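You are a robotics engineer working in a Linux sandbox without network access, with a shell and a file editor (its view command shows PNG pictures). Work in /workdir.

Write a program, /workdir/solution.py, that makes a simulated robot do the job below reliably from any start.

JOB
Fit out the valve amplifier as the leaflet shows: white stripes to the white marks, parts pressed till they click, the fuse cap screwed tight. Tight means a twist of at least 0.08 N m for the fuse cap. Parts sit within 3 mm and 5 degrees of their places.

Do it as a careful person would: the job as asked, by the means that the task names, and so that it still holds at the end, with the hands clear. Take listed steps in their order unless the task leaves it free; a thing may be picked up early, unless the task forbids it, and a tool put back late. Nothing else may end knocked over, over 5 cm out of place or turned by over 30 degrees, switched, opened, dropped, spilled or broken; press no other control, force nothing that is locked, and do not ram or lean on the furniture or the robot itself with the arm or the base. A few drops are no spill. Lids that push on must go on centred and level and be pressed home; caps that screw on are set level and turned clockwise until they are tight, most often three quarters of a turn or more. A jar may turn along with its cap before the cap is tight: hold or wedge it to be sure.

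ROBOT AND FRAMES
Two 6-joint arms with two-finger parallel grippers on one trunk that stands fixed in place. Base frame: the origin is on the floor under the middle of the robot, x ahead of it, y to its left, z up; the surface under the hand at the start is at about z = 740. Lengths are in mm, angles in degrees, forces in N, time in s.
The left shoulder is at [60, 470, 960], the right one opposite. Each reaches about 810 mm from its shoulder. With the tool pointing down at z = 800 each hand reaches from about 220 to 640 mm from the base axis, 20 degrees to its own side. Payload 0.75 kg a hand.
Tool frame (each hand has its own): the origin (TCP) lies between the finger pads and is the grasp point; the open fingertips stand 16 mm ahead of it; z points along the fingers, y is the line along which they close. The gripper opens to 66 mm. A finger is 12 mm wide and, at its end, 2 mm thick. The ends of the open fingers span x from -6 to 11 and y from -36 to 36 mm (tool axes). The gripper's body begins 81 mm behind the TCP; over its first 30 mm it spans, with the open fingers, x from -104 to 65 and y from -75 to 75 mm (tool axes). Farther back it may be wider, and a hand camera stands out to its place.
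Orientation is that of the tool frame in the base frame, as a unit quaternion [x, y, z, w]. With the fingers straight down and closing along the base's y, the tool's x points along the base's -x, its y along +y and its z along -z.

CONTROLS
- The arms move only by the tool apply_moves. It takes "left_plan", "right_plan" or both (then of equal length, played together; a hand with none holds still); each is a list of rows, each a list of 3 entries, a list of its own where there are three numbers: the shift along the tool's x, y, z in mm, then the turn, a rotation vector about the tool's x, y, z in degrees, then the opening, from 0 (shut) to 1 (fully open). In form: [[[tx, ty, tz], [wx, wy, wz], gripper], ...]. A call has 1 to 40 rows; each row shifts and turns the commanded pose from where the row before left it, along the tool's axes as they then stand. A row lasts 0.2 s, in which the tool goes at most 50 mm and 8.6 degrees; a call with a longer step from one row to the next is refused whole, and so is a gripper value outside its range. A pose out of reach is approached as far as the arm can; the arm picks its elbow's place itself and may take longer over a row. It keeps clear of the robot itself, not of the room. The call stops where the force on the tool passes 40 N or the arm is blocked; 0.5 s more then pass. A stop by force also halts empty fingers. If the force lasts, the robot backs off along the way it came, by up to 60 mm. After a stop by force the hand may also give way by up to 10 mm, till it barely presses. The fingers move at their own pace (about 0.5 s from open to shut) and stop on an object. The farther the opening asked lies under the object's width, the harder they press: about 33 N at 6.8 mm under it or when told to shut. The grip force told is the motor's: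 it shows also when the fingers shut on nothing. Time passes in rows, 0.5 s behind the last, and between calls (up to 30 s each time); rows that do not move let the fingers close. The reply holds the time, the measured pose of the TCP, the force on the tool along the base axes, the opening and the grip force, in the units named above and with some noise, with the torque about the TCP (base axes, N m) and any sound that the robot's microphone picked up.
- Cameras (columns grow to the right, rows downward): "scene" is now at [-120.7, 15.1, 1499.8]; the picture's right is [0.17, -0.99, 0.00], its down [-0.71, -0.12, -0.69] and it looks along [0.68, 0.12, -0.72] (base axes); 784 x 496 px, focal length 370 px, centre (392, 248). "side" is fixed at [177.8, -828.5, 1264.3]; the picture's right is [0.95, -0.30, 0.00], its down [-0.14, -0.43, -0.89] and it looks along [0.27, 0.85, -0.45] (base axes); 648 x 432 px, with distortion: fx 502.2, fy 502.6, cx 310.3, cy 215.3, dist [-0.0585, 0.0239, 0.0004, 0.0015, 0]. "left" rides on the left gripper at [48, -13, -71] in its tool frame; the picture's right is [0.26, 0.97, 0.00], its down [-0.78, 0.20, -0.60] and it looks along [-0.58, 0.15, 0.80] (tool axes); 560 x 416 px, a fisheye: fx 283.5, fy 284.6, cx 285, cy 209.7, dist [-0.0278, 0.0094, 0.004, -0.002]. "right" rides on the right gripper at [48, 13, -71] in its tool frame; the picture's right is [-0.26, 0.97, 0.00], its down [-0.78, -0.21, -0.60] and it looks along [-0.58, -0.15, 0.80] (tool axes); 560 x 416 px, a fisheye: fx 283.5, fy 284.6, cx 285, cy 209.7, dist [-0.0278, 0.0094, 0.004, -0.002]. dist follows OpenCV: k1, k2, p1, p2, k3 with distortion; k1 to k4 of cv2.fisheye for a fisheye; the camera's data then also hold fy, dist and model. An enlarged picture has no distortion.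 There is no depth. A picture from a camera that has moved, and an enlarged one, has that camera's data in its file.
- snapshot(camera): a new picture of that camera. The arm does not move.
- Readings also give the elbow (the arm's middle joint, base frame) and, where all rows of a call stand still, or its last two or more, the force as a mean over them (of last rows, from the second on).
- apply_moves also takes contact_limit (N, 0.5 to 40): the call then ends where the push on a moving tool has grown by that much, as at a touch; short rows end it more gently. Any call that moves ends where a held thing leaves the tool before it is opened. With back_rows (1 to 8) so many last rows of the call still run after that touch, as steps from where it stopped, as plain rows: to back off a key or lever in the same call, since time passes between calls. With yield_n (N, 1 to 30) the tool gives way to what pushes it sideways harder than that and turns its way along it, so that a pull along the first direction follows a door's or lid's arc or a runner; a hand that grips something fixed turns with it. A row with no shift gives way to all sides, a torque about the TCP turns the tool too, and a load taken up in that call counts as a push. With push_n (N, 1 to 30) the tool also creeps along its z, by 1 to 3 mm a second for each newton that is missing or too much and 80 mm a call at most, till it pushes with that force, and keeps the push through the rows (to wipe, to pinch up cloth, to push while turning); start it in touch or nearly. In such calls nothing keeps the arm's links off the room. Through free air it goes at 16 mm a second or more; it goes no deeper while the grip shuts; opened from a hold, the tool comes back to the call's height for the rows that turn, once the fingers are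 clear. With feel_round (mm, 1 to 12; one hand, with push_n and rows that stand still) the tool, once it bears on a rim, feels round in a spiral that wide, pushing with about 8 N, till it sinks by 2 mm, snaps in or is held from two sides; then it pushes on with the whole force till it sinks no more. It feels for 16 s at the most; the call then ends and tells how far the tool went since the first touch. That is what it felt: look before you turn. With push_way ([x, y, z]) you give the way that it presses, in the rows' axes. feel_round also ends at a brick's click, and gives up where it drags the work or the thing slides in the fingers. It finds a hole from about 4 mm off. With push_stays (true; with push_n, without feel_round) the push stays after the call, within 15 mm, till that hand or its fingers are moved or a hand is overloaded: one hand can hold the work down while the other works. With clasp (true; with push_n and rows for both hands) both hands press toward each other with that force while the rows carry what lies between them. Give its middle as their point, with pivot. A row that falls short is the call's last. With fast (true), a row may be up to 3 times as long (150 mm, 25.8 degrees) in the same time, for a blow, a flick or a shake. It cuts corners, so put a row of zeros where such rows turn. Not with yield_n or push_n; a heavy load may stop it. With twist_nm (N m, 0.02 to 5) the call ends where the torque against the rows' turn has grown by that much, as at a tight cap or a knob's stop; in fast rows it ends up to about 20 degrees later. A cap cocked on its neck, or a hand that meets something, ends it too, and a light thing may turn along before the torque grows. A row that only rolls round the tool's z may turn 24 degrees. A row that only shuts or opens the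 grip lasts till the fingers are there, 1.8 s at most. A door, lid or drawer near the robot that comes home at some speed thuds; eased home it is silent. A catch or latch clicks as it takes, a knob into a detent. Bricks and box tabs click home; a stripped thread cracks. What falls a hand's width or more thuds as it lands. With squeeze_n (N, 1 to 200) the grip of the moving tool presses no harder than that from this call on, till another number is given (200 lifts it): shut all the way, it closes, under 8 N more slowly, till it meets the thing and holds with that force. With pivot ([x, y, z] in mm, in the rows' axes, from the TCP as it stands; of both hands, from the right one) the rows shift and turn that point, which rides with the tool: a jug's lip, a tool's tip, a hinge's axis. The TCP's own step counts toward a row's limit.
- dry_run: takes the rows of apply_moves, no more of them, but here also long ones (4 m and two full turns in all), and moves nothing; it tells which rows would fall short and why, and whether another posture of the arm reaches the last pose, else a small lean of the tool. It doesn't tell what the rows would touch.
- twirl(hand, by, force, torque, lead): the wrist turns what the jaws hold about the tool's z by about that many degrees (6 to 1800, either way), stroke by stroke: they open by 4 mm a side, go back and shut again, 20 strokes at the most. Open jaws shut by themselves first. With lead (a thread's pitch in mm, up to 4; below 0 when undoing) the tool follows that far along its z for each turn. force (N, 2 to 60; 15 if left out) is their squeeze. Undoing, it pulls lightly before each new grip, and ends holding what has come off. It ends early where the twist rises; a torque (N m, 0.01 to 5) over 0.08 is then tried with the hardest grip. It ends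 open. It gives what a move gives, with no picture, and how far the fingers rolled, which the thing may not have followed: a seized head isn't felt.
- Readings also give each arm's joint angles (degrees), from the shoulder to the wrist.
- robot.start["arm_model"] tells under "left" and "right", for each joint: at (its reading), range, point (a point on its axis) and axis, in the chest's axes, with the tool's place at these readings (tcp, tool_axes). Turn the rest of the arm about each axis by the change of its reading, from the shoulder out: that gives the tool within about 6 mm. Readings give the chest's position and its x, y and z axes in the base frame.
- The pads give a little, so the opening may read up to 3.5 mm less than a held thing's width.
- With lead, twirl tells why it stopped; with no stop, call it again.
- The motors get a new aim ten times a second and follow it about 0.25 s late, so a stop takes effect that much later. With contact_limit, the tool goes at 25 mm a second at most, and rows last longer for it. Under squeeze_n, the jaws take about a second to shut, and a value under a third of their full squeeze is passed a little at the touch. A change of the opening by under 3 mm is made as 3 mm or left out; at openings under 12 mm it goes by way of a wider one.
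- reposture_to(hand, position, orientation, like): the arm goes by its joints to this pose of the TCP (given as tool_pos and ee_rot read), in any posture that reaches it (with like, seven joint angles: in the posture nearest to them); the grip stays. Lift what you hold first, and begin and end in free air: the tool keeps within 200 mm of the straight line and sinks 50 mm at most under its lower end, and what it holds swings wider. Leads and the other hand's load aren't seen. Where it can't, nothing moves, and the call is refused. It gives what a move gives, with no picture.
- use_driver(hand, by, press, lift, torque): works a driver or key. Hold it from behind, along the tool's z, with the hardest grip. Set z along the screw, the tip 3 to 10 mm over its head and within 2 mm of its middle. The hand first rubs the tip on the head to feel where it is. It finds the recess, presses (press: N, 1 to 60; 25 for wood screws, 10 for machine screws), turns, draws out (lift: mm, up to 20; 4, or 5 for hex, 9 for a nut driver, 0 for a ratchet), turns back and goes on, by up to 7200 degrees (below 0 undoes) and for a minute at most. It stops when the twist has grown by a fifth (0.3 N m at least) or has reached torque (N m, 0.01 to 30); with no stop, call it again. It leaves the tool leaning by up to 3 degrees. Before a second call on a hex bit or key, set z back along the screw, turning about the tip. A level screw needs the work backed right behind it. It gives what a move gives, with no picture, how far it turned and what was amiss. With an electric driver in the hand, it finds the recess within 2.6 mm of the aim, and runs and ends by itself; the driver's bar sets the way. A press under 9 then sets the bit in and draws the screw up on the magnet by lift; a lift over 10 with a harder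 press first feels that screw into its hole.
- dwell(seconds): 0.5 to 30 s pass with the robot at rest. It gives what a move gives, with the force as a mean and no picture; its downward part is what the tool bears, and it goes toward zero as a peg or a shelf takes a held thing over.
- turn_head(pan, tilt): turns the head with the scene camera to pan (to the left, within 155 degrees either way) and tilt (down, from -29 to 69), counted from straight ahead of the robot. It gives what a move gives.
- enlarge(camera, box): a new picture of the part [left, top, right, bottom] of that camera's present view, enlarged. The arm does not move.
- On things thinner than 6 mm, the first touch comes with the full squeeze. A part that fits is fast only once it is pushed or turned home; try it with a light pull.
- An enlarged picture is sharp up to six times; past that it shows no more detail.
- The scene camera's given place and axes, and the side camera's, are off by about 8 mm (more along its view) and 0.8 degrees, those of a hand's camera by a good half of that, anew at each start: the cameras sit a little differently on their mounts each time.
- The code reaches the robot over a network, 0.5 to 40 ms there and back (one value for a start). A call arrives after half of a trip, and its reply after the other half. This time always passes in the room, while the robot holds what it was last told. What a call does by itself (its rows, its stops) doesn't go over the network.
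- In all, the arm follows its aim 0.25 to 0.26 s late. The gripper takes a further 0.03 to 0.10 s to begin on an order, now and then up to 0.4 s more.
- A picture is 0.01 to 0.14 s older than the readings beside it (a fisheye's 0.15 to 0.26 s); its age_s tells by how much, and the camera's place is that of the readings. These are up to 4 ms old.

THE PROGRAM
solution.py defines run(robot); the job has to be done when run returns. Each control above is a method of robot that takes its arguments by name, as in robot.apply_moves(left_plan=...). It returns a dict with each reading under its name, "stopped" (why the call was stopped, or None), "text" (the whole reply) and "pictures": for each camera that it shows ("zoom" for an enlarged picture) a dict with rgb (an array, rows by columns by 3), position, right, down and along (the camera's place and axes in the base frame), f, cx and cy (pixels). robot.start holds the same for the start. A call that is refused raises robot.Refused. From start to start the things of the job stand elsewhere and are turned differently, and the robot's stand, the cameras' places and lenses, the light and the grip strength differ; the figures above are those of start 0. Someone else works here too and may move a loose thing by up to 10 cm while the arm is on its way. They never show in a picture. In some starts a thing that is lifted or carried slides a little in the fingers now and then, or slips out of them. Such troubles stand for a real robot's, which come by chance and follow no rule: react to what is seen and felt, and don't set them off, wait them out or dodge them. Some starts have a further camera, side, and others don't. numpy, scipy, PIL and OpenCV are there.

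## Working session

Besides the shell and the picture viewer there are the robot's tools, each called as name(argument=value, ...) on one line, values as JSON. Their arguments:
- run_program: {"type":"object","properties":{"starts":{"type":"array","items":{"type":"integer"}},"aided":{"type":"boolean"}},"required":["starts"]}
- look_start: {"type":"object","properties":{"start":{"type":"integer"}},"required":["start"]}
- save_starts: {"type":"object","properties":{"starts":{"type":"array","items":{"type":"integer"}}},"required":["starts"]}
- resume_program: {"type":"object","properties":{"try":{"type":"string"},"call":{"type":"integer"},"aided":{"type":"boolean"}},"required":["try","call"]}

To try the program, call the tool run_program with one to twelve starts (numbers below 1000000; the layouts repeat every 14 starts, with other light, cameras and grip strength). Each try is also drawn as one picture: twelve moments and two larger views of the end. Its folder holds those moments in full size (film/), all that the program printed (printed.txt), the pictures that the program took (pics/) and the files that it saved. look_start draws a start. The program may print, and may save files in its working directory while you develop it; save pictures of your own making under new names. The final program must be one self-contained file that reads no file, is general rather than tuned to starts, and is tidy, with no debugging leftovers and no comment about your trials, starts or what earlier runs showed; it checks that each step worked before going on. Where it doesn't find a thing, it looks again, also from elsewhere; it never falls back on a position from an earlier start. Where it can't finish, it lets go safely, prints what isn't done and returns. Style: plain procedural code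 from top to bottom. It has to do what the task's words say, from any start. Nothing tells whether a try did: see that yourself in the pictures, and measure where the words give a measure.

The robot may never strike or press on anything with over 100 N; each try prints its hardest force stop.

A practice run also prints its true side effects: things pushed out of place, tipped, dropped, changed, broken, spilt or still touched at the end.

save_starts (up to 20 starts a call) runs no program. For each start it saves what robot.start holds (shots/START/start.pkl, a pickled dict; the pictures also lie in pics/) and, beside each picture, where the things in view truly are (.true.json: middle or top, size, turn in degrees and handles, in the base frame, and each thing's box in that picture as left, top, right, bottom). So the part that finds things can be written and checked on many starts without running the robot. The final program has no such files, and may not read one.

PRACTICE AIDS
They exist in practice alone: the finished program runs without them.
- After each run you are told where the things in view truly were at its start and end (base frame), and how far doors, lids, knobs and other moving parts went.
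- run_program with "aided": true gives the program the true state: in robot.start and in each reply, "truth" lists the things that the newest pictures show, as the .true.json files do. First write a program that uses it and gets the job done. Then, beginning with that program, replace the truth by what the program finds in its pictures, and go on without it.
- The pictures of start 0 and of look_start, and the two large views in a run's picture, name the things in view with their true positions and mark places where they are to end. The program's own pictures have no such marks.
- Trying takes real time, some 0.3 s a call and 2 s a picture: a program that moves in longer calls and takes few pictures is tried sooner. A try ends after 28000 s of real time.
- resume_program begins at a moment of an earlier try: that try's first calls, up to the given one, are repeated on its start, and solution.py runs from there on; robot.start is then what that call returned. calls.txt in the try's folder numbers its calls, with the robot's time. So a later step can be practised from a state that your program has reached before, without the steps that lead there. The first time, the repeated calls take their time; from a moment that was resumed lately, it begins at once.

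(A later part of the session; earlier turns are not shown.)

```bash
cd /workdir; cat src/40_move.py src/45_look.py src/55_room.py src/60_plan.py
```

```text
# ---------------------------------------------------------------------------------------------
# Moving. Joint angles and poses are true ones (readings plus the calibrated offsets); the
# motors' aims run ahead of them by what friction, sag and a wanted push take up.
# ---------------------------------------------------------------------------------------------
state, world = Record(), Record()
arms = {}


class Trouble(Exception):
    """A step did not work."""


class Missing(Trouble):
    """A loose part is not where it was thought to be."""


class Moved(Trouble):
    """The chassis is not where it was thought to be."""


def note(reply):
    """Keep what a reply tells about the arms."""
    state.reading = reply
    state.heard += [line for line in reply["text"].splitlines() if line.startswith("sound")]
    for hand, arm in arms.items():
        q = np.delete(np.array(reply[hand + "_joint angles"], float), 2)
        miss = reply[hand + "_tool_pos"] - forward(hand, q)[:3, 3]
        slopes = np.radians(1000 * jacobian(hand, q)[:, :3])
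        arm.motors = q + slopes @ np.linalg.solve(slopes.T @ slopes + 4 * np.eye(3), miss)
        arm.width = reply[hand + "_gripper_width"]
    return reply


def true_joints(hand, motors, offsets):
    load = shoulder_load(hand, motors)
    return motors + offsets[:6] + [0, offsets[6] * (load - 6), 0, 0, 0, 0]


def joints(hand):
    return true_joints(hand, arms[hand].motors, arms[hand].offsets)


def tool(hand):
    return forward(hand, joints(hand))


def reset_aim(hand):
    """Set the motors' aim, which a stop leaves unknown, to where the arm stands."""
    arm = arms[hand]
    arm.aim, arm.way = forward(hand, arm.motors + lead(hand, arm.motors, 0)), np.zeros(6)
    note(state.robot.reposture_to(hand=hand, position=arm.aim[:3, 3].tolist(),
                                  orientation=Rotation.from_matrix(arm.aim[:3, :3]).as_quat().tolist(),
                                  like=np.insert(arm.motors, 2, 0).tolist()))


def rows_to(arm, aim):
    """Rows from the arm's present aim to a new one, rounded as the robot rounds them."""
    start, rows = arm.aim, []
    step = inv(start) @ aim
    count = int(max(norm(step[:3, 3]) / 49, norm(turn_of(step)) / 8.5)) + 1
    for i in range(count):
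        step = inv(arm.aim) @ between(start, aim, (i + 1) / count)
        slide, turn = np.round(step[:3, 3], 1), np.round(turn_of(step), 2)
        arm.aim = arm.aim @ turned(turn, slide)
        rows.append([slide.tolist(), turn.tolist(), arm.opening / OPENING])
    return rows


def rows_along(hand, path, pushes=None):
    """Rows that take the joints along the path; pushes (rows of N m) are for the motors to add."""
    arm, rows = arms[hand], []
    last = joints(hand)
    for i, q in enumerate(path):
        arm.way = np.where(np.abs(q - last) > 0.02, np.sign(q - last), arm.way)
        motors = 2 * q - true_joints(hand, q, arm.offsets)
        motors += lead(hand, motors, arm.way) + arm.trim[(arm.way > 0).astype(int), range(6)]
        if pushes is not None:
            motors += pushes[i] / STIFFNESS
        rows += rows_to(arm, forward(hand, np.clip(motors, LOWEST + 1, HIGHEST - 1)))
        last = q
    return rows


def play(plans, rest=1, **options):
    """Send the hands' rows, with so many rows of rest behind them."""
    length = max(len(rows) for rows in plans.values()) + rest
    for hand, rows in plans.items():
        rows += [[[0, 0, 0], [0, 0, 0], arms[hand].opening / OPENING]] * (length - len(rows))
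    for first in range(0, length, 40):
        reply = note(state.robot.apply_moves(**{hand + "_plan": rows[first:first + 40]
                                                for hand, rows in plans.items()}, **options))
        if reply["stopped"]:
            for hand in plans:
                reset_aim(hand)
            raise Trouble(f"a move was stopped ({reply['stopped']})")


def follow(paths, rest=1):
    """Move through free air along the hands' paths, and learn from where the joints come to rest."""
    before = {hand: joints(hand) for hand in paths}
    play({hand: rows_along(hand, path) for hand, path in paths.items()}, rest)
    for hand, path in paths.items():
        arm, short = arms[hand], path[-1] - joints(hand)
        moved = np.abs(path[-1] - before[hand]) > 0.03
        if rest and np.abs(short).max() < 2.5:
            arm.trim *= 1 if np.abs(path[-1] - before[hand]).max() < 15 else 0.6
            arm.trim[(arm.way > 0).astype(int), range(6)] += 0.5 * short * moved
            arm.trim = np.clip(arm.trim, -0.8, 0.8)


def paced(hand, corners, speed=40., spin=7.5):
    """Joint angles, one a row, along straight pieces in joint space, easing off at the end."""
    fine = np.vstack([np.linspace(a, b, int(np.abs(b - a).max() / 3) + 2)[:-1]
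                      for a, b in zip(corners, corners[1:])] + [corners[-1]])
    poses = [forward(hand, q) for q in fine]
    steps = [inv(a) @ b for a, b in zip(poses, poses[1:])]
    rows = np.cumsum([0] + [max(norm(s[:3, 3]) / speed, norm(turn_of(s)) / spin, 1e-6) for s in steps])
    marks = np.linspace(0, rows[-1], int(rows[-1]) + 2)[1:]
    if rows[-1] > 2:
        marks = np.r_[0.4, np.linspace(0.4, rows[-1] - 0.3, int(rows[-1]) + 1)[1:], rows[-1]]
    return np.column_stack([np.interp(marks, rows, fine[:, j]) for j in range(6)])


def line(hand, A, B, step):
    """Joint angles along the straight way of the tool from A to B."""
    count = int(max(norm(B[:3, 3] - A[:3, 3]) / step, norm(turn_of(inv(A) @ B)) / 6)) + 1
    path = posture(hand, np.array([between(A, B, (i + 1) / count) for i in range(count)]), 0.5)
    if np.isnan(path).any() or np.abs(np.diff(path, axis=0)).max(initial=0) > 60:
        raise Trouble("a place is out of reach")
    return path


def straight(hand, T, step=12., rest=1):
    """Move the tool straight to T, by so many millimetres a row."""
    follow({hand: line(hand, tool(hand), T, step)}, rest)


def settle_at(hand, T, point=(0, 0, 0), within=0.8, tries=5):
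    """Correct the tool's pose till a point of it is that near its place."""
    for _ in range(tries):
        now = tool(hand)
        if norm(carry(now, point) - carry(T, point)) < within and norm(turn_of(inv(now) @ T)) < 1:
            break
        straight(hand, T)


def grip(hand, opening, **options):
    arms[hand].opening = float(np.clip(opening, 0, OPENING))
    play({hand: []}, 1, **options)
    return arms[hand].width


# ---------------------------------------------------------------------------------------------
# Looking, and calibrating the arms and cameras on the chassis and the fingers
# ---------------------------------------------------------------------------------------------
def told_pose(picture):
    u, _, vt = np.linalg.svd(np.column_stack([picture["right"], picture["down"], picture["along"]]))
    return frame(picture["position"], u @ vt)


def camera_pose(camera):
    return state.head if camera == "scene" else tool(camera) @ arms[camera].mount


def hand_solids(hand, T, width):
    return placed(T, PALM[hand] + finger_solids(width))


def look(camera, points):
    """An enlarged picture that takes in the points."""
    lens = state.lenses[camera]
    q = carry(inv(camera_pose(camera)), points)
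    if camera == "scene":
        flat = q[:, :2] / np.maximum(q[:, 2:], 1)
    else:
        off_axis = np.arctan2(norm(q[:, :2], axis=1), q[:, 2])[:, None]
        flat = unit(q[:, :2]) * off_axis * (1 + lens["dist"][0] * off_axis ** 2)
    size = np.array(lens["rgb"].shape[1::-1])
    pixels = np.clip(flat * lens["f"] + [lens["cx"], lens["cy"]], 0, size)
    shape = size if camera == "scene" else np.array([400, 400])
    half = shape / 2 * np.clip((np.ptp(pixels, axis=0) / shape).max(), 1 / 6, 1)
    middle = np.clip((pixels.min(0) + pixels.max(0)) / 2, half, size - half)
    box = np.round(np.r_[middle - half, middle + half]).astype(int).tolist()
    view = view_of(state.robot.enlarge(camera=camera, box=box)["pictures"]["zoom"], camera_pose(camera))
    for hand, arm in arms.items():
        solids = hand_solids(hand, tool(hand), arm.width)
        view.covers += solids[-2:] if hand == camera else solids + forearm_solids(hand, joints(hand))
    return view


def forearm_solids(hand, q):
    frames = links(hand, q)
    return placed(frames[2] @ ry(90), [FOREARM_SOLID]) + placed(frames[1], [UPPER_ARM_SOLID])


FOREARM_SOLID, UPPER_ARM_SOLID = drum(38, -30, FOREARM + 30), drum(45, 0, UPPER_ARM)


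def ball(centre, radius):
    return centre + radius * np.vstack([np.eye(3), -np.eye(3)])


def camera_sighting(view, outline, T, slide, swing, tries):
    """The camera's pose in the frame of a known thing that is about at T, with weights for it."""
    scale = np.array([slide] * 3 + [swing] * 3)
    found = fit([view], outline, T, freedom(view.camera, scale[:3], scale[3:]), tries)
    again = fit([view], outline, found.pose, freedom(view.camera, 3 * scale[:3], 3 * scale[3:]), 0)
    doubt = again.spread * np.outer(3 * scale, 3 * scale) + np.diag([0.3] * 3 + [0.08] * 3) ** 2
    return Record(camera=inv(again.pose) @ view.camera, score=again.score, support=again.support,
                  weights=np.linalg.cholesky(np.linalg.inv(doubt)).T)


def solve_calibration():
    """The joints' offsets, the cameras' mounts and the chassis' place that agree best with the sightings."""
    spread = np.r_[np.tile([1.2, 1, 1, 3, 2.5, 2.5, 0.06, 3.5, 3.5, 6, 0.45, 0.45, 0.45], 2), 30, 30, 5]

    def unpack(x):
        x = x * spread
        mounts = {hand: MOUNT[hand] @ turned(x[13 * i + 10:13 * i + 13], x[13 * i + 7:13 * i + 10])
                  for i, hand in enumerate(HANDS)}
        return dict(zip(HANDS, (x[:7], x[13:20]))), mounts, state.first_chassis @ turned([0, 0, x[28]], [*x[26:28], 0])

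    def misfit(x):
        offsets, mounts, chassis = unpack(x)
        rows = [x]
        for hand, motors, seen in state.sightings:
            camera = mounts[hand]
            if motors is not None:
                camera = inv(chassis) @ forward(hand, true_joints(hand, motors, offsets[hand])) @ camera
            miss = inv(seen.camera) @ camera
            rows.append(seen.weights @ np.r_[miss[:3, 3], turn_of(miss)])
        return np.concatenate(rows)

    result = least_squares(misfit, state.calibration, loss="soft_l1", f_scale=2, ftol=1e-4)
    state.calibration = result.x
    offsets, mounts, world.chassis = unpack(result.x)
    for hand, arm in arms.items():
        arm.offsets, arm.mount = offsets[hand], mounts[hand]
    return norm(result.fun[len(spread):].reshape(-1, 6), axis=1)


# ---------------------------------------------------------------------------------------------
# Keeping clear. What is on the table is a map of heights, also kept grown by several margins.
# ---------------------------------------------------------------------------------------------
MAP_CORNER, MAP_SIZE = np.array([100, -700]), np.array([850, 1450])
MARGINS = (0, 1, 2, 3, 5, 8, 12, 20)
PALM_POINTS = {hand: np.vstack([skin(hull(s.points + 5 * np.sign(s.points - s.middle)), 20) for s in PALM[hand]])
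               for hand in HANDS}
FINGER_POINTS = np.array([(x, y, z) for z in (16.5, 13, 9, 4, -2, -9, -17, -26, -36, -48, -60)
                          for sizes in [[np.interp(-z, -FINGER[:, 0], column) for column in FINGER.T]]
                          for x in np.linspace(*sizes[1:3], 3) for y in sizes[3:]])
HOME = {hand: posture(hand, shift(270, -SIDE[hand] * 500, 1030) @ rz(SIDE[hand] * 10) @ DOWN) for hand in HANDS}


def chassis_solids():
    return placed(world.chassis, CHASSIS_SOLIDS + [solid for part in world.fitted for solid in solids_of(part)])


def map_room(leave_out=None):
    """Draw the maps of heights anew, without one loose part."""
    top = np.full(MAP_SIZE, TABLE, np.float32)
    loose = [solid for part in world.loose if part is not leave_out for solid in solids_of(part)]
    for solid in chassis_solids() + world.tray_solids + world.backdrop + loose:
        low, high = (np.clip(corner[:2] - MAP_CORNER + extra, 0, MAP_SIZE).astype(int)
                     for corner, extra in ((solid.points.min(0), 0), (solid.points.max(0), 2)))
        x, y = (np.arange(low[i], high[i]) + MAP_CORNER[i] for i in (0, 1))
        a, b, c, d = solid.planes.T
        c = np.where(np.abs(c) < 1e-6, 1e-6, c)
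        levels = -(x[:, None, None] * a + y[:, None] * b + d) / c
        above, below = levels[..., c > 0].min(-1), levels[..., c < 0].max(-1)
        patch = top[low[0]:high[0], low[1]:high[1]]
        patch[:] = np.maximum(patch, np.where(above >= below, above, 0))
    world.heights = [top]
    for margin in range(1, MARGINS[-1] + 1):
        top = cv2.dilate(top, disc(1) if margin % 2 else np.ones((3, 3), np.uint8)) + np.float32(0.4)
        world.heights += [top] if margin in MARGINS else []


def clearance(points):
    """For each set of points, the widest margin that it keeps, or minus how deep it sinks in."""
    cells = np.clip(np.round(points[..., :2] - MAP_CORNER).astype(int), 0, MAP_SIZE - 1)
    cells, z = cells[..., 0] * MAP_SIZE[1] + cells[..., 1], points[..., 2]
    room = np.minimum((z - world.heights[0].ravel()[cells]).min(-1), 0)
    for margin, heights in zip(MARGINS[1:], world.heights[1:]):
        free = room >= 0
        room[free] = np.where((z[free] > heights.ravel()[cells[free]]).all(-1), margin, room[free])
    return room


def crowding(room):
    """The cost of so small a clearance."""
    return np.interp(room, [-12, -4, 0, 1, 2, 3, 5, 8], [60, 16, 5, 3, 1.8, 1, 0.3, 0])


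def hand_points(hand, width):
    finger = FINGER_POINTS + [0, width / 2, 0]
    return np.vstack([finger, finger * [1, -1, 1], PALM_POINTS[hand]])


def arm_points(hand, q, width, load=None):
    """Points of the hand, of what it holds and round the forearm."""
    frames = links(hand, q)
    held = [carry(frames[-1] @ load.pose, load.kind.points)] if load else []
    return np.vstack([carry(frames[-1], hand_points(hand, width)), *held, carry(frames[2] @ ry(90), FOREARM_POINTS)])


FOREARM_POINTS = np.vstack([ring_points(42, z, 8) for z in range(0, 340, 30)])


def arm_solids(hand, q, width, load=None):
    T = forward(hand, q)
    return hand_solids(hand, T, width) + forearm_solids(hand, q) + (placed(T, solids_of(load)) if load else [])


def way_is_free(hand, corners):
    """Whether the arm keeps clear of the table's things, the trunk and the other arm along the way."""
    arm, other = arms[hand], arms[OTHER[hand]]
    path = np.vstack([corners[0], paced(hand, corners, 20, 5)])
    points = np.array([arm_points(hand, q, arm.width, arm.load) for q in path])
    travelled = np.r_[0, np.cumsum(norm(np.diff(points[:, :len(FINGER_POINTS)], axis=0), axis=2).max(1))]
    away = np.array([travelled, travelled[-1] - travelled])
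    room = clearance(points)
    apart = gap(points[:, ::2], arm_solids(OTHER[hand], joints(OTHER[hand]), other.width, other.load))
    for kept, wanted in ((room, 20), (apart, 35)):
        if (kept < np.minimum((kept[[0, -1], None] + 0.1 * away - 4).min(0), wanted)).any():
            return False
    return points[:, :-len(FOREARM_POINTS), 0].min() > 60


def raised(hand, q, height):
    """The posture with the tool so much higher, and nearer to the shoulder if need be."""
    T = shift(z=height) @ forward(hand, q)
    inward = unit((SHOULDER[hand] - T[:3, 3]) * [1, 1, 0])
    found = posture(hand, np.array([shift(*inward * d) @ T for d in range(0, 100, 10)]))
    return next((p for p in found if np.abs(p - q).max() < 70), q)


def travel(hand, goal, rest=1):
    """Take the arm to a posture by a free way."""
    start = joints(hand)
    ways = [[raised(hand, start, a), raised(hand, goal, b)] for a, b in
            ((0, 0), (50, 0), (0, 50), (60, 60), (120, 50), (50, 120), (130, 130), (200, 200))]
    ways += [[raised(hand, start, a), HOME[hand], raised(hand, goal, a)] for a in (0, 70, 150)]
    chance = np.random.default_rng(0)
    for height in np.tile([0, 70, 140], 25):
        via = (start + goal) / 2 + chance.normal(size=6) * [25, 20, 20, 35, 20, 50]
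        via = np.clip(via, LOWEST + [9, 9, 30, 9, 14, 9], HIGHEST - 9)
        ways.append([raised(hand, start, height), via, raised(hand, goal, height)])
    for way in ways:
        if way_is_free(hand, [start, *way, goal]):
            return follow({hand: paced(hand, [start, *way, goal])}, rest)
    raise Trouble("there is no free way for the arm")


def park(*hands):
    for hand in hands:
        if np.abs(joints(hand) - HOME[hand]).max() > 5:
            travel(hand, HOME[hand])


def withdraw(hand, height=40):
    """Take the hand straight up, or else back, as far as it reaches."""
    T = tool(hand)
    for goal in (shift(z=height) @ T, shift(z=height / 2) @ T @ shift(z=-height / 2), T @ shift(z=-height)):
        if np.abs(posture(hand, goal, 1) - joints(hand)).max() < 50:
            return straight(hand, goal, 10, 0)


# ---------------------------------------------------------------------------------------------
# Choosing grasps. A grasp is the tool's pose in a part's frame, with the pads on the part's axis
# at some height, tilted from "straight down the axis" about the line along which they close.
# ---------------------------------------------------------------------------------------------
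# For each kind: the height of the grasp that fits it, and the heights at which it may be picked up.
GRIPS = {LARGE: (62, (36, 30, 43, 11, 50, 62)), BROWN: (57, (34, 28, 41, 11, 50, 60)),
         SMALL: (43, (23, 28, 9, 34, 41)), CAPACITOR: (47, (22, 15, 29, 37, 46)), SCREEN: (62, (38, 32, 44, 22, 54)),
         GREY_KNOB: (12.5, ()), BLACK_KNOB: (12.5, ()), CAP: (15, ()), COVER: (40, ()), FUSE: (31, ())}
SPINS = {COVER: (0, 180), **{kind: range(0, 360, 30) for kind in (CAPACITOR, SCREEN, CAP, FUSE)}}


def width_at(kind, height):
    return 2 * np.interp(height, *np.array(kind.profile).T[::-1])


def grasps(heights, tilts, turns, depths=(8,)):
    """Rows of height, tilt, turn and depth (of the part's axis along the tool's z), and their poses."""
    poses = (np.array([shift(z=h) for h in heights])[:, None, None, None]
             @ np.array([rz(turn) for turn in turns])[:, None]
             @ np.array([ry(tilt) @ DOWN for tilt in tilts])[:, None, None]
             @ np.array([shift(-PAD[0], 0, -depth) for depth in depths]))
    return np.array(list(itertools.product(heights, tilts, turns, depths)), float), poses.reshape(-1, 4, 4)


def pose_costs(hand, poses, width, ways):
    """The cost of working at each of the tool's poses, which it comes to and leaves by the ways (shifts)."""
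    q = posture(hand, poses)
    cost = strain(q)
    for way in ways:
        far = posture(hand, way(poses), 2)
        cost[~(np.abs(far - q).max(-1) < 60)] = np.inf
    able = np.isfinite(cost)
    if able.any():
        cost[able] += crowding(clearance(carry(poses[able], hand_points(hand, width))))
    return cost


def lifted(height):
    return lambda poses: shift(z=height) @ poses


def backed(distance):
    return lambda poses: poses @ shift(z=-distance)


def seat_costs(hand, job, holds):
    """The cost of fitting a job's part with each of the grasps."""
    width = width_at(job.kind, GRIPS[job.kind][0]) + 7
    tilt = atan2(holds[:, 2, 0], -holds[:, 2, 2])
    cost = pose_costs(hand, world.chassis @ job.seat @ holds, width, [lifted(job.travel + 25)])
    return cost + (tilt / 18) ** 2 + np.maximum(tilt, 0) / 10 + np.where(np.abs(tilt) > 56, np.inf, 0)


def seat_grasps(hand, job):
    """The grasps with which a hand can fit a job's part, and their costs, cheapest first."""
    _, holds = grasps([GRIPS[job.kind][0]], range(-48, 49, 6), (90, 270) if job.kind is COVER else range(0, 360, 15))
    cost = seat_costs(hand, job, holds)
    order = np.argsort(cost)[:(cost < 15).sum()]
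    return holds[order], cost[order]


def spun(kind, holds):
    """For each grasp, all that are as good as it on a part that looks the same when turned."""
    return np.array([rz(spin) for spin in SPINS.get(kind, [0])]) @ holds[:, None]


def pick_costs(hand, part, holds, width):
    poses = part.pose @ holds
    moves = np.nan_to_num(np.abs(posture(hand, poses) - joints(hand)).max(-1))
    return pose_costs(hand, poses, width, [backed(25), lifted(30)]) + moves / 250


def cheapest(options):
    return min((option for option in options if option.cost < 40), key=lambda option: option.cost, default=None)


def pick_option(hand, part, holds, extra, width, rooms=(12, 7), **more):
    """The best of the grasps (which cost so much extra) for picking a part up, and how far to open."""
    options = []
    for k, room in enumerate(rooms if len(holds) else ()):
        opening = min(width + room, OPENING)
        cost = pick_costs(hand, part, holds, opening) + extra + 0.7 * k
        options.append(Record(hand=hand, hold=holds[cost.argmin()], cost=cost.min(), opening=opening, width=width, **more))
    return options


def picks_to_fit(hand, job, part, seats):
    """Picks of a standing part after which the same hand can fit it."""
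    holds, cost = seats
    holds = spun(part.kind, holds[:80])
    return pick_option(hand, part, holds.reshape(-1, 4, 4), np.repeat(cost[:80], holds.shape[1]),
                       width_at(part.kind, GRIPS[part.kind][0]), fits=True)


def picks_across(hand, part):
    """Picks of a long part across its body, which leave its top free for the other hand."""
    up = heading(part.pose[2, :3])
    tilts = [s * tilt for tilt in (40, 50, 60, 70, 80, 90, 100, 110, 120, 130, 140) for s in (-1, 1)]
    turns = [up + side + flip for side in range(-40, 41, 8) for flip in (0, 180)]
    options = []
    for rank, height in enumerate(GRIPS[part.kind][1]):
        rows, holds = grasps([height], tilts, turns if part.stance == "lying" else range(0, 360, 20), (6, 10, 13))
        poses = part.pose @ holds
        tilt, slope = np.abs(rows[:, 1]), 90 - acos(np.abs(poses[:, 2, 1]))
        extra = (((tilt - 95) / 30) ** 2 + 4 * (tilt < 75) + (slope / 22) ** 2 + np.interp(rows[:, 3], (6, 10, 13), (0, 0.4, 2))
                 + (0, 0.3, 0.6, 2.5, 4, 5)[rank])
        downward = poses[:, 2, 2] < -0.3
        options += pick_option(hand, part, holds[downward], extra[downward], width_at(part.kind, height), fits=False)
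    return options


ORIENTATIONS = np.array([frame((0, 0, 0), R) for R in Rotation.random(1500, random_state=1).as_matrix()])


def hands_apart(giver, relative, way_in, opening):
    """The least gap between the hands while one comes to a pose in the other's frame and the other backs off."""
    width = arms[giver].width
    taker = hand_points(OTHER[giver], opening)
    coming = np.array([shift(*way_in * d) @ relative for d in (0, 20, 45)])
    staying = np.array([shift(z=d) @ relative for d in (0, 20, 45)])
    return min(gap(carry(coming, taker), hand_solids(giver, np.eye(4), width)).min(),
               gap(carry(staying, taker), hand_solids(giver, np.eye(4), width + 12)).min())


def meeting(giver, relative, way_in, target):
    """The best pose of the giver's tool for a handover after which the other arm goes to a posture."""
    taker, load = OTHER[giver], arms[giver].load
    middle = middle_of(load.kind, load.pose)
    places = np.array([shift(x, y, z) for x in (330, 420) for y in (-60, 40, 140) for z in (1010, 1090)])
    poses = (places[:, None] @ ORIENTATIONS @ shift(*-middle)).reshape(-1, 4, 4)
    poses = poses[np.isfinite(strain(posture(giver, poses)))]
    cost = 0
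    for hand, here, off, near in ((giver, poses, poses @ shift(z=-60), joints(giver)),
                                  (taker, poses @ relative, poses @ shift(*way_in * 55) @ relative, target)):
        q, far = posture(hand, here), posture(hand, off)
        cost = cost + strain(q) + strain(far) + np.nan_to_num((np.abs(q - near) + 3 * np.abs(q - far)).max(-1)) / 120
    for i in np.argsort(cost)[:min(25, (cost < 12).sum())]:
        a, b = posture(giver, poses[i]), posture(taker, poses[i] @ relative)
        points = [arm_points(giver, a, arms[giver].width, load), arm_points(taker, b, OPENING)]
        if (min(clearance(p[None] - 25 * Z)[0] for p in points) >= 20 and min(p[:, 0].min() for p in points) > 60
                and gap(points[0], forearm_solids(taker, b)) > 30 and gap(points[1], forearm_solids(giver, a)) > 30):
            return poses[i], cost[i]
    return None, np.inf


def plan_handover(giver, job):
    """The best way to pass the held part into a grasp with which the other hand can fit it."""
    taker, load = OTHER[giver], arms[giver].load
    width = width_at(job.kind, GRIPS[job.kind][0])
    opening, way_in, options = min(width + 14, OPENING), load.pose[:3, 2], []
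    for hold, seat_cost in zip(*seat_grasps(taker, job)):
        if options and (len(options) > 7 or seat_cost > cheapest(options).cost - 1):
            break
        variants = [(hands_apart(giver, load.pose @ variant, way_in, opening), variant)
                    for variant in spun(job.kind, hold[None])[0]]
        for room, variant in sorted(variants, key=lambda pair: -pair[0])[:3]:
            if room > 1.5:
                pose, cost = meeting(giver, load.pose @ variant, way_in, posture(taker, world.chassis @ job.seat @ hold))
                if pose is not None:
                    options.append(Record(pose=pose, hold=variant, opening=opening, width=width,
                                          cost=seat_cost + cost + crowding(room)))
    return cheapest(options)
```

```bash
cd /workdir; cat src/65_start.py src/70_slide.py src/80_fit.py src/90_run.py
```

```text
# ---------------------------------------------------------------------------------------------
# Getting the lie of the land
# ---------------------------------------------------------------------------------------------
FOOTPRINT = np.array([(x, y, 0) for x in (-152, 152) for y in (-100, 100)], float)


def begin(robot):
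    state.robot, state.heard, state.lenses = robot, [], robot.start["pictures"]
    world.fitted, world.loose = [], []
    for hand in HANDS:
        arms[hand] = Record(offsets=np.zeros(7), mount=MOUNT[hand], trim=np.zeros((2, 6)), opening=OPENING, load=None)
    note(robot.start)
    for hand in HANDS:
        reset_aim(hand)
    follow({hand: paced(hand, [joints(hand), HOME[hand]]) for hand in HANDS})
    note(robot.turn_head(pan=2, tilt=47))
    state.head = told_pose(robot.snapshot(camera="scene")["pictures"]["scene"])


def largest_patch(mask):
    """The pixels of the largest patch in a mask."""
    count, labels, sizes, _ = cv2.connectedComponentsWithStats(mask.astype(np.uint8))
    if count < 2:
        raise Trouble("a thing is not in view")
    return np.argwhere(labels == 1 + sizes[1:, 4].argmax())[:, ::-1]


def way_to_go(T, goal):
    return norm(carry(goal, FOOTPRINT) - carry(T, FOOTPRINT), axis=1).max()


def chassis_view(camera, T, points=FOOTPRINT * 1.15):
    view = look(camera, carry(T, points))
    view.covers += [solid for part in world.fitted for solid in placed(T, solids_of(part))]
    return view


def find_chassis():
    """Find the chassis anywhere on the table with the scene camera."""
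    view = look("scene", np.array([(x, y, DECK) for x in (230, 760) for y in (-170, 280)]))
    r, g, b = view.rgb.transpose(2, 0, 1)
    red = ((r > 1.7 * g) & (r > 1.7 * b) & (r > 60) & (g < 1.35 * b + 8)).astype(np.uint8)
    red = cv2.morphologyEx(cv2.morphologyEx(red, cv2.MORPH_OPEN, disc(1)), cv2.MORPH_CLOSE, disc(4))
    (x, y), _, turn = cv2.minAreaRect(on_level(view, largest_patch(red), DECK)[:, :2].astype(np.float32))
    view, found = look("scene", ball(np.array([x + 15, y, DECK]), 210)[[0, 1, 3, 4]]), []
    covers = view.covers
    for T in [shift(x + 15, y, DECK) @ rz(turn + quarter) for quarter in (0, 90, 180, 270)]:
        view.covers = covers + [solid for part in world.fitted for solid in placed(T, solids_of(part))]
        found.append(fit([view], chassis_outline, T, freedom(T, (10, 10, 0), (0, 0, 2)), 4, 2))
    best = max(found, key=lambda f: f.support)
    if best.score < 0.3:
        raise Trouble("the chassis is not in view")
    world.chassis = best.pose
    return view


def check_chassis():
    """Look where the chassis is now; tell by how much it has moved."""
    before = world.chassis
    found = fit([chassis_view("scene", before)], chassis_outline, before, freedom(before, (6, 6, 0), (0, 0, 2)), 4)
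    world.chassis = found.pose
    if found.score < 0.4:
        park(*HANDS)
        find_chassis()
    return way_to_go(before, world.chassis)


def aimed(hand, point, tilt, roll, side):
    """The tool's pose at a point, leaning away from the shoulder."""
    return shift(*point) @ rz(heading(point - SHOULDER[hand])) @ ry(-tilt) @ rx(side) @ DOWN @ rz(roll)


def calibrate():
    """Find the joints' offsets and the cameras' places from pictures of the fingers and the chassis."""
    first = camera_sighting(find_chassis(), chassis_outline, world.chassis, 8, 0.7, 4)
    state.first_chassis, state.sightings, state.calibration = world.chassis, [], np.zeros(29)
    for hand in HANDS:
        for opening in (30, OPENING):
            edges = finger_edges(grip(hand, opening))
            view = look(hand, carry(tool(hand), [(10, -48, 16), (10, 48, 16), (-20, 0, -20), (22, 0, 16)]))
            view.covers = []
            state.sightings.append((hand, None, camera_sighting(view, lambda eye: edges, tool(hand), 4.5, 0.4, 8)))
            solve_calibration()
        for tilt, roll, side, far in ((25, 0, 0, 170), (25, 130, 0, 190), (50, 20, 25, 190), (15, -130, 0, 190),
                                      (40, -30, -30, 150)):
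            T = aimed(hand, world.chassis[:3, 3] - [30, SIDE[hand] * 30, 0], tilt, roll, side) @ shift(-25, 0, -far)
            inward = unit(SHOULDER[hand] - T[:3, 3]) * [1, 1, 0]
            postures = posture(hand, np.array([shift(*inward * d) @ T for d in range(0, 300, 10)]))
            for q in postures[postures[:, 4] > 10][:1]:
                follow({hand: paced(hand, [joints(hand), q])}, 2)
                seen = camera_sighting(chassis_view(hand, world.chassis), chassis_outline, world.chassis, 8, 2.5, 6)
                if seen.score > 0.45:
                    state.sightings.append((hand, arms[hand].motors, seen))
                misfits = solve_calibration()
        follow({hand: paced(hand, [joints(hand), HOME[hand]])})
    seen = camera_sighting(chassis_view("scene", world.chassis), chassis_outline, world.chassis, 8, 0.7, 4)
    if seen.score < 0.4 or way_to_go(inv(first.camera), inv(seen.camera)) > 5 or len(misfits) < 11:
        raise Trouble("the chassis did not stay in view")
    state.head = world.chassis @ seen.camera


def survey(jobs):
    """Look the whole table over for the trays, the leaflet and the parts that the jobs need."""
    park(*HANDS)
    tiles = [look("scene", np.array([(x, y, LYING) for x in xs for y in ys]))
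             for xs in ((240, 540), (510, 830)) for ys in ((200, 570), (-130, 240), (-470, -90))]
    tiles[0].covers += chassis_solids()
    plan = plan_view(tiles, (230, -480), (840, 580))
    find_trays(plan)
    paper = on_level(plan, largest_patch(cv2.erode(colours(plan)["pale"], disc(4)) > 0.5)[::5], TABLE)
    world.backdrop = []
    if paper[:, 0].min() > 680:
        world.backdrop = [hull(np.vstack([paper, paper + [150, 0, 0], paper + [150, 0, 300], paper + [60, 0, 300]]) - 6 * X)]
    world.loose = find_parts(plan, [job.kind for job in jobs])
    map_room()


# ---------------------------------------------------------------------------------------------
# Drawing the chassis up to where the hands can work on it from above
# ---------------------------------------------------------------------------------------------
HANDLES = ([((x, y), max(height - 4.5, 11.5), 2 * radius, range(0, 360, 15)) for x, y, radius, height, _ in SOCKETS]
           + [(TRANSFORMER, 26, 50, (90, 270)), (FUSE_HOLDER, 14, 18, range(0, 360, 15))])   # place, height, width, turns


def chassis_goal():
    """Square to the table's front edge, between the trays, with the fuse holder right under a hand."""
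    yaw = heading(world.chassis[:3, 0])
    yaw += np.clip(90 * round(yaw / 90) - yaw, -15, 15)
    corners = carry(rz(yaw), FOOTPRINT)
    left, right = (carry(T, TRAY_SOLIDS[0].points)[:, 1] for T in world.trays)
    low, high = right.max() + 16 - corners[:, 1].min(), left.min() - 16 - corners[:, 1].max()
    places = [shift(242 - corners[:, 0].min(), y, DECK) @ rz(yaw)
              for y in np.linspace(min(low, (low + high) / 2), max(high, (low + high) / 2), 30)]
    reach = lambda T: min(norm(carry(T, (*FUSE_HOLDER, 0))[:2] - SHOULDER[hand][:2]) for hand in HANDS)
    return min(places, key=lambda T: abs(T[1, 3] - 25) + 5 * max(reach(T) - 583, 0))


def handle_options(hand, goal):
    """For each of the chassis' stout features, a hand's best grasps for sliding it to the goal."""
    pull, options = unit(goal[:3, 3] - world.chassis[:3, 3]), []
    for place, height, width, turns in HANDLES:
        rows, holds = grasps([height], range(-56, 57, 8), turns)
        holds = shift(*place) @ holds
        poses = world.chassis @ holds
        cost = (pose_costs(hand, poses, width + 12, [backed(40), lambda T: between(world.chassis, goal, 0.5) @ holds])
                + strain(posture(hand, goal @ holds)) + (rows[:, 1] / 45) ** 2 + 2 * (1 - (poses[:, :3, 1] @ pull) ** 2))
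        options += [Record(hold=holds[i], cost=cost[i], width=width, point=carry(poses[i], PAD))
                    for i in np.argsort(cost)[:12:2] if cost[i] < 20]
    return options


def choose_handles(goal):
    """Two grasps, well apart, that share the pull about evenly."""
    pull, pairs = unit(goal[:3, 3] - world.chassis[:3, 3]), []
    for a, b in itertools.product(*(handle_options(hand, goal) for hand in HANDS)):
        span = b.point - a.point
        if norm(span) > 110:
            couple = np.cross((a.point + b.point) / 2 - world.chassis[:3, 3], pull)[2] / norm(span)
            pairs.append((a.cost + b.cost + 8 * abs(couple) + 400 / norm(span), a, b))
    for _, *pair in sorted(pairs, key=lambda entry: entry[0])[:150]:
        left, right = (posture(hand, world.chassis @ handle.hold) for hand, handle in zip(HANDS, pair))
        if gap(arm_points("left", left, OPENING), arm_solids("right", right, OPENING)) > 30:
            return dict(zip(HANDS, pair))
    return None


def drag(goal):
    """With both hands on the chassis, pull it along by as much force as it turns out to take."""
    start = world.chassis
    holds = {hand: shift(z=-3) @ inv(start) @ tool(hand) for hand in HANDS}
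    widths = {hand: arms[hand].width for hand in HANDS}
    first = here = np.array([carry(tool(hand), PAD) for hand in HANDS])
    pulls = np.array([4 * unit(goal[:3, 3] - start[:3, 3])] * 2)
    for _ in range(35):
        left = way_to_go(world.chassis, goal)
        if left < 8 or any(abs(arms[hand].width - widths[hand]) > 4 for hand in HANDS):
            break
        want, plans = between(world.chassis, goal, min(1, 22 / left)), {}
        for hand, pull in zip(HANDS, pulls):
            path = line(hand, world.chassis @ holds[hand], want @ holds[hand], 8)
            plans[hand] = rows_along(hand, path, [jacobian(hand, q, PAD)[:, :3] @ pull for q in path])
        play(plans, 0)
        wanted = carry(want @ inv(world.chassis), here)
        here = np.array([carry(tool(hand), PAD) for hand in HANDS])
        pulls += 0.11 * (wanted - here) * [1, 1, 0]
        pulls *= np.minimum(1, 24 / norm(pulls, axis=1))[:, None]
        turn = rz(heading(here[1] - here[0]) - heading(first[1] - first[0]))
        world.chassis = shift(*here.mean(0)[:2]) @ turn @ shift(*-first.mean(0)[:2]) @ start
    play({hand: rows_along(hand, line(hand, tool(hand), world.chassis @ holds[hand], 8)) for hand in HANDS})


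def slide_chassis(goal):
    for _ in range(5):
        if way_to_go(world.chassis, goal) < 22:
            return
        map_room()
        stops = (between(world.chassis, goal, share) for share in (1, 0.6, 0.3))
        stop, handles = next(((T, h) for T in stops for h in [choose_handles(T)] if h), (None, None))
        if not handles:
            raise Trouble("there is no hold on the chassis")
        for hand, handle in handles.items():
            arms[hand].opening = handle.width + 12
            travel(hand, posture(hand, world.chassis @ handle.hold @ shift(z=-40)))
            straight(hand, world.chassis @ handle.hold, 8)
            settle_at(hand, world.chassis @ handle.hold, PAD, 1.5)
        for hand in HANDS:
            grip(hand, 0)
        if all(arms[hand].width > handle.width - 6 for hand, handle in handles.items()):
            drag(stop)
        for hand, handle in handles.items():
            grip(hand, handle.width + 14)
        map_room()
        for hand in HANDS:
            withdraw(hand)
        park(*HANDS)
        check_chassis()


# ---------------------------------------------------------------------------------------------
# Fitting parts
# ---------------------------------------------------------------------------------------------
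def take(job):
    """Get a part for the job into a hand that can fit it, and tell which hand that is."""
    if job.kind in LONG:
        giver = pick_up(loose(job.kind), picks_across).hand
        look_over(giver)
        hand = hand_over(giver, job)
        if job.kind.pins:
            load = arms[hand].load
            if not find_stripe(hand, [carry(load.pose @ rz(a), -Y - 0.3 * Z) - load.pose[:3, 3] for a in (0, 35, -35)]):
                raise Trouble(f"the stripe of the {job.kind.name} is not to be seen")
        return hand
    seats = {hand: seat_grasps(hand, job) for hand in HANDS}

    def choose(hand, part):
        direct = picks_to_fit(hand, job, part, seats[hand])
        if job.kind is FUSE or min((option.cost for option in direct), default=np.inf) < 7:
            return direct
        return direct + ferries(hand, part, job)

    for _ in range(3):
        option = pick_up(loose(job.kind), choose)
        if option.fits:
            return option.hand
        set_down(option.hand, option.rest, "standing")
    raise Trouble(f"no hand can fit the {job.kind.name}")


def loose(kind):
    parts = [part for part in world.loose if part.kind is kind]
    if not parts:
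        raise Missing(f"the {kind.name} is not to be seen")
    return parts


def line_up(hand, job):
    """Bring the load over its seat, and tell the seat's pose as the hand's camera sees it."""
    load = arms[hand].load
    spins = np.array([rz(spin) for spin in SPINS.get(job.kind, [0])])
    cost = seat_costs(hand, job, spins @ inv(load.pose))
    if not np.isfinite(cost.min()):
        raise Trouble(f"the seat of the {job.kind.name} is out of reach")
    seat = job.seat @ spins[cost.argmin()]
    park(OTHER[hand])
    travel(hand, posture(hand, world.chassis @ seat @ shift(z=job.travel + 20) @ inv(load.pose), 0), 2)
    around = np.clip(job.seat[:3, 3] * [1, 1, 0] + ring_points(110, 0, 8), (-150, -100, 0), (150, 100, 0))
    held = carry(inv(world.chassis) @ tool(hand) @ load.pose, load.kind.points)
    view = chassis_view(hand, world.chassis, np.vstack([around, held]))
    if measure_load(hand, view, 2, 3) < 0.2:
        raise Trouble(f"the {job.kind.name} is not to be seen in the hand")
    if job.kind in KNOBS:
        load.pose = load.pose @ rz(stripe_turn(view, job.kind, tool(hand) @ load.pose)[0])
    view.covers += placed(tool(hand), solids_of(load))
    found = fit([view], chassis_outline, world.chassis, freedom(world.chassis @ job.seat, (4, 4, 3), (1, 1, 1)), 4)
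    if found.score < 0.4:
        raise Moved("the chassis is not where it was")
    return found.pose @ seat


def height_over(hand, seat):
    return (inv(seat) @ tool(hand) @ arms[hand].load.pose)[2, 3]


def bear_down(hand, seat, height, force):
    """Move the load down its seat's axis to a height, pressing with a force on top of that."""
    load = arms[hand].load
    path = line(hand, seat @ shift(z=height_over(hand, seat)) @ inv(load.pose), seat @ shift(z=height) @ inv(load.pose), 2)
    pushes = [jacobian(hand, q, load.pose[:3, 3])[:, :3] @ (-force * seat[:3, 2]) for q in path]
    play({hand: rows_along(hand, path, pushes)})
    return height_over(hand, seat)


def insert(hand, job, seat):
    """Put the load into its seat and press till it clicks."""
    load = arms[hand].load
    above = seat @ shift(z=job.travel + 3) @ inv(load.pose)
    straight(hand, above, 5)
    settle_at(hand, above, load.pose[:3, 3], 0.5)
    state.heard = []
    height = bear_down(hand, seat, job.travel - 5, 0)
    for force in (3, 8, 15, 22, 28):
        if any("click" in sound for sound in state.heard):
            break
        height = bear_down(hand, seat, max(height - 6, -1), force)
    bear_down(hand, seat, height - 0.1, 0)
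    return height


def let_go(hand):
    width, arms[hand].load = arms[hand].width, None
    grip(hand, width + 10)
    withdraw(hand)


# ---------------------------------------------------------------------------------------------
# The job, in the leaflet's order: the part, its place, the height of its foot when it is home
# and how far it goes into or over its seat.
# ---------------------------------------------------------------------------------------------
STEPS = ([(COVER, TRANSFORMER, 0, 51), (FUSE, FUSE_HOLDER, 0, 20), (CAP, FUSE_HOLDER, 5, 15)]
         + [(CAPACITOR, place, 0, 12) for place in CLAMPS]
         + [(SMALL, socket[:2], 12.7, 10) for socket in SOCKETS[:2]] + [(BROWN, SOCKETS[4][:2], 17, 14)]
         + [(SCREEN, socket[:2], 0, 69) for socket in SOCKETS[:2]]
         + [(LARGE, socket[:2], 17, 14) for socket in SOCKETS[2:4]]
         + [(BLACK_KNOB, SHAFTS[1], 3, 13), (GREY_KNOB, SHAFTS[0], 3, 13), (GREY_KNOB, SHAFTS[2], 3, 13)])
JOBS = [Record(kind=kind, seat=shift(*place, z), travel=way) for kind, place, z, way in STEPS]


def clear_the_way(goal):
    """Move the small standing parts that the chassis would push along."""
    way = hull(np.vstack([carry(T, FOOTPRINT + z * Z) for T in (world.chassis, goal) for z in (0, -50)]))
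    for part in list(world.loose):
        if part.kind in KNOBS + [CAP] and depth_outside(way, carry(part.pose, part.kind.points)).min() < 8:
            option = pick_up([part], lambda hand, part: ferries(hand, part, keep_off=[way]))
            set_down(option.hand, option.rest, "standing")
```

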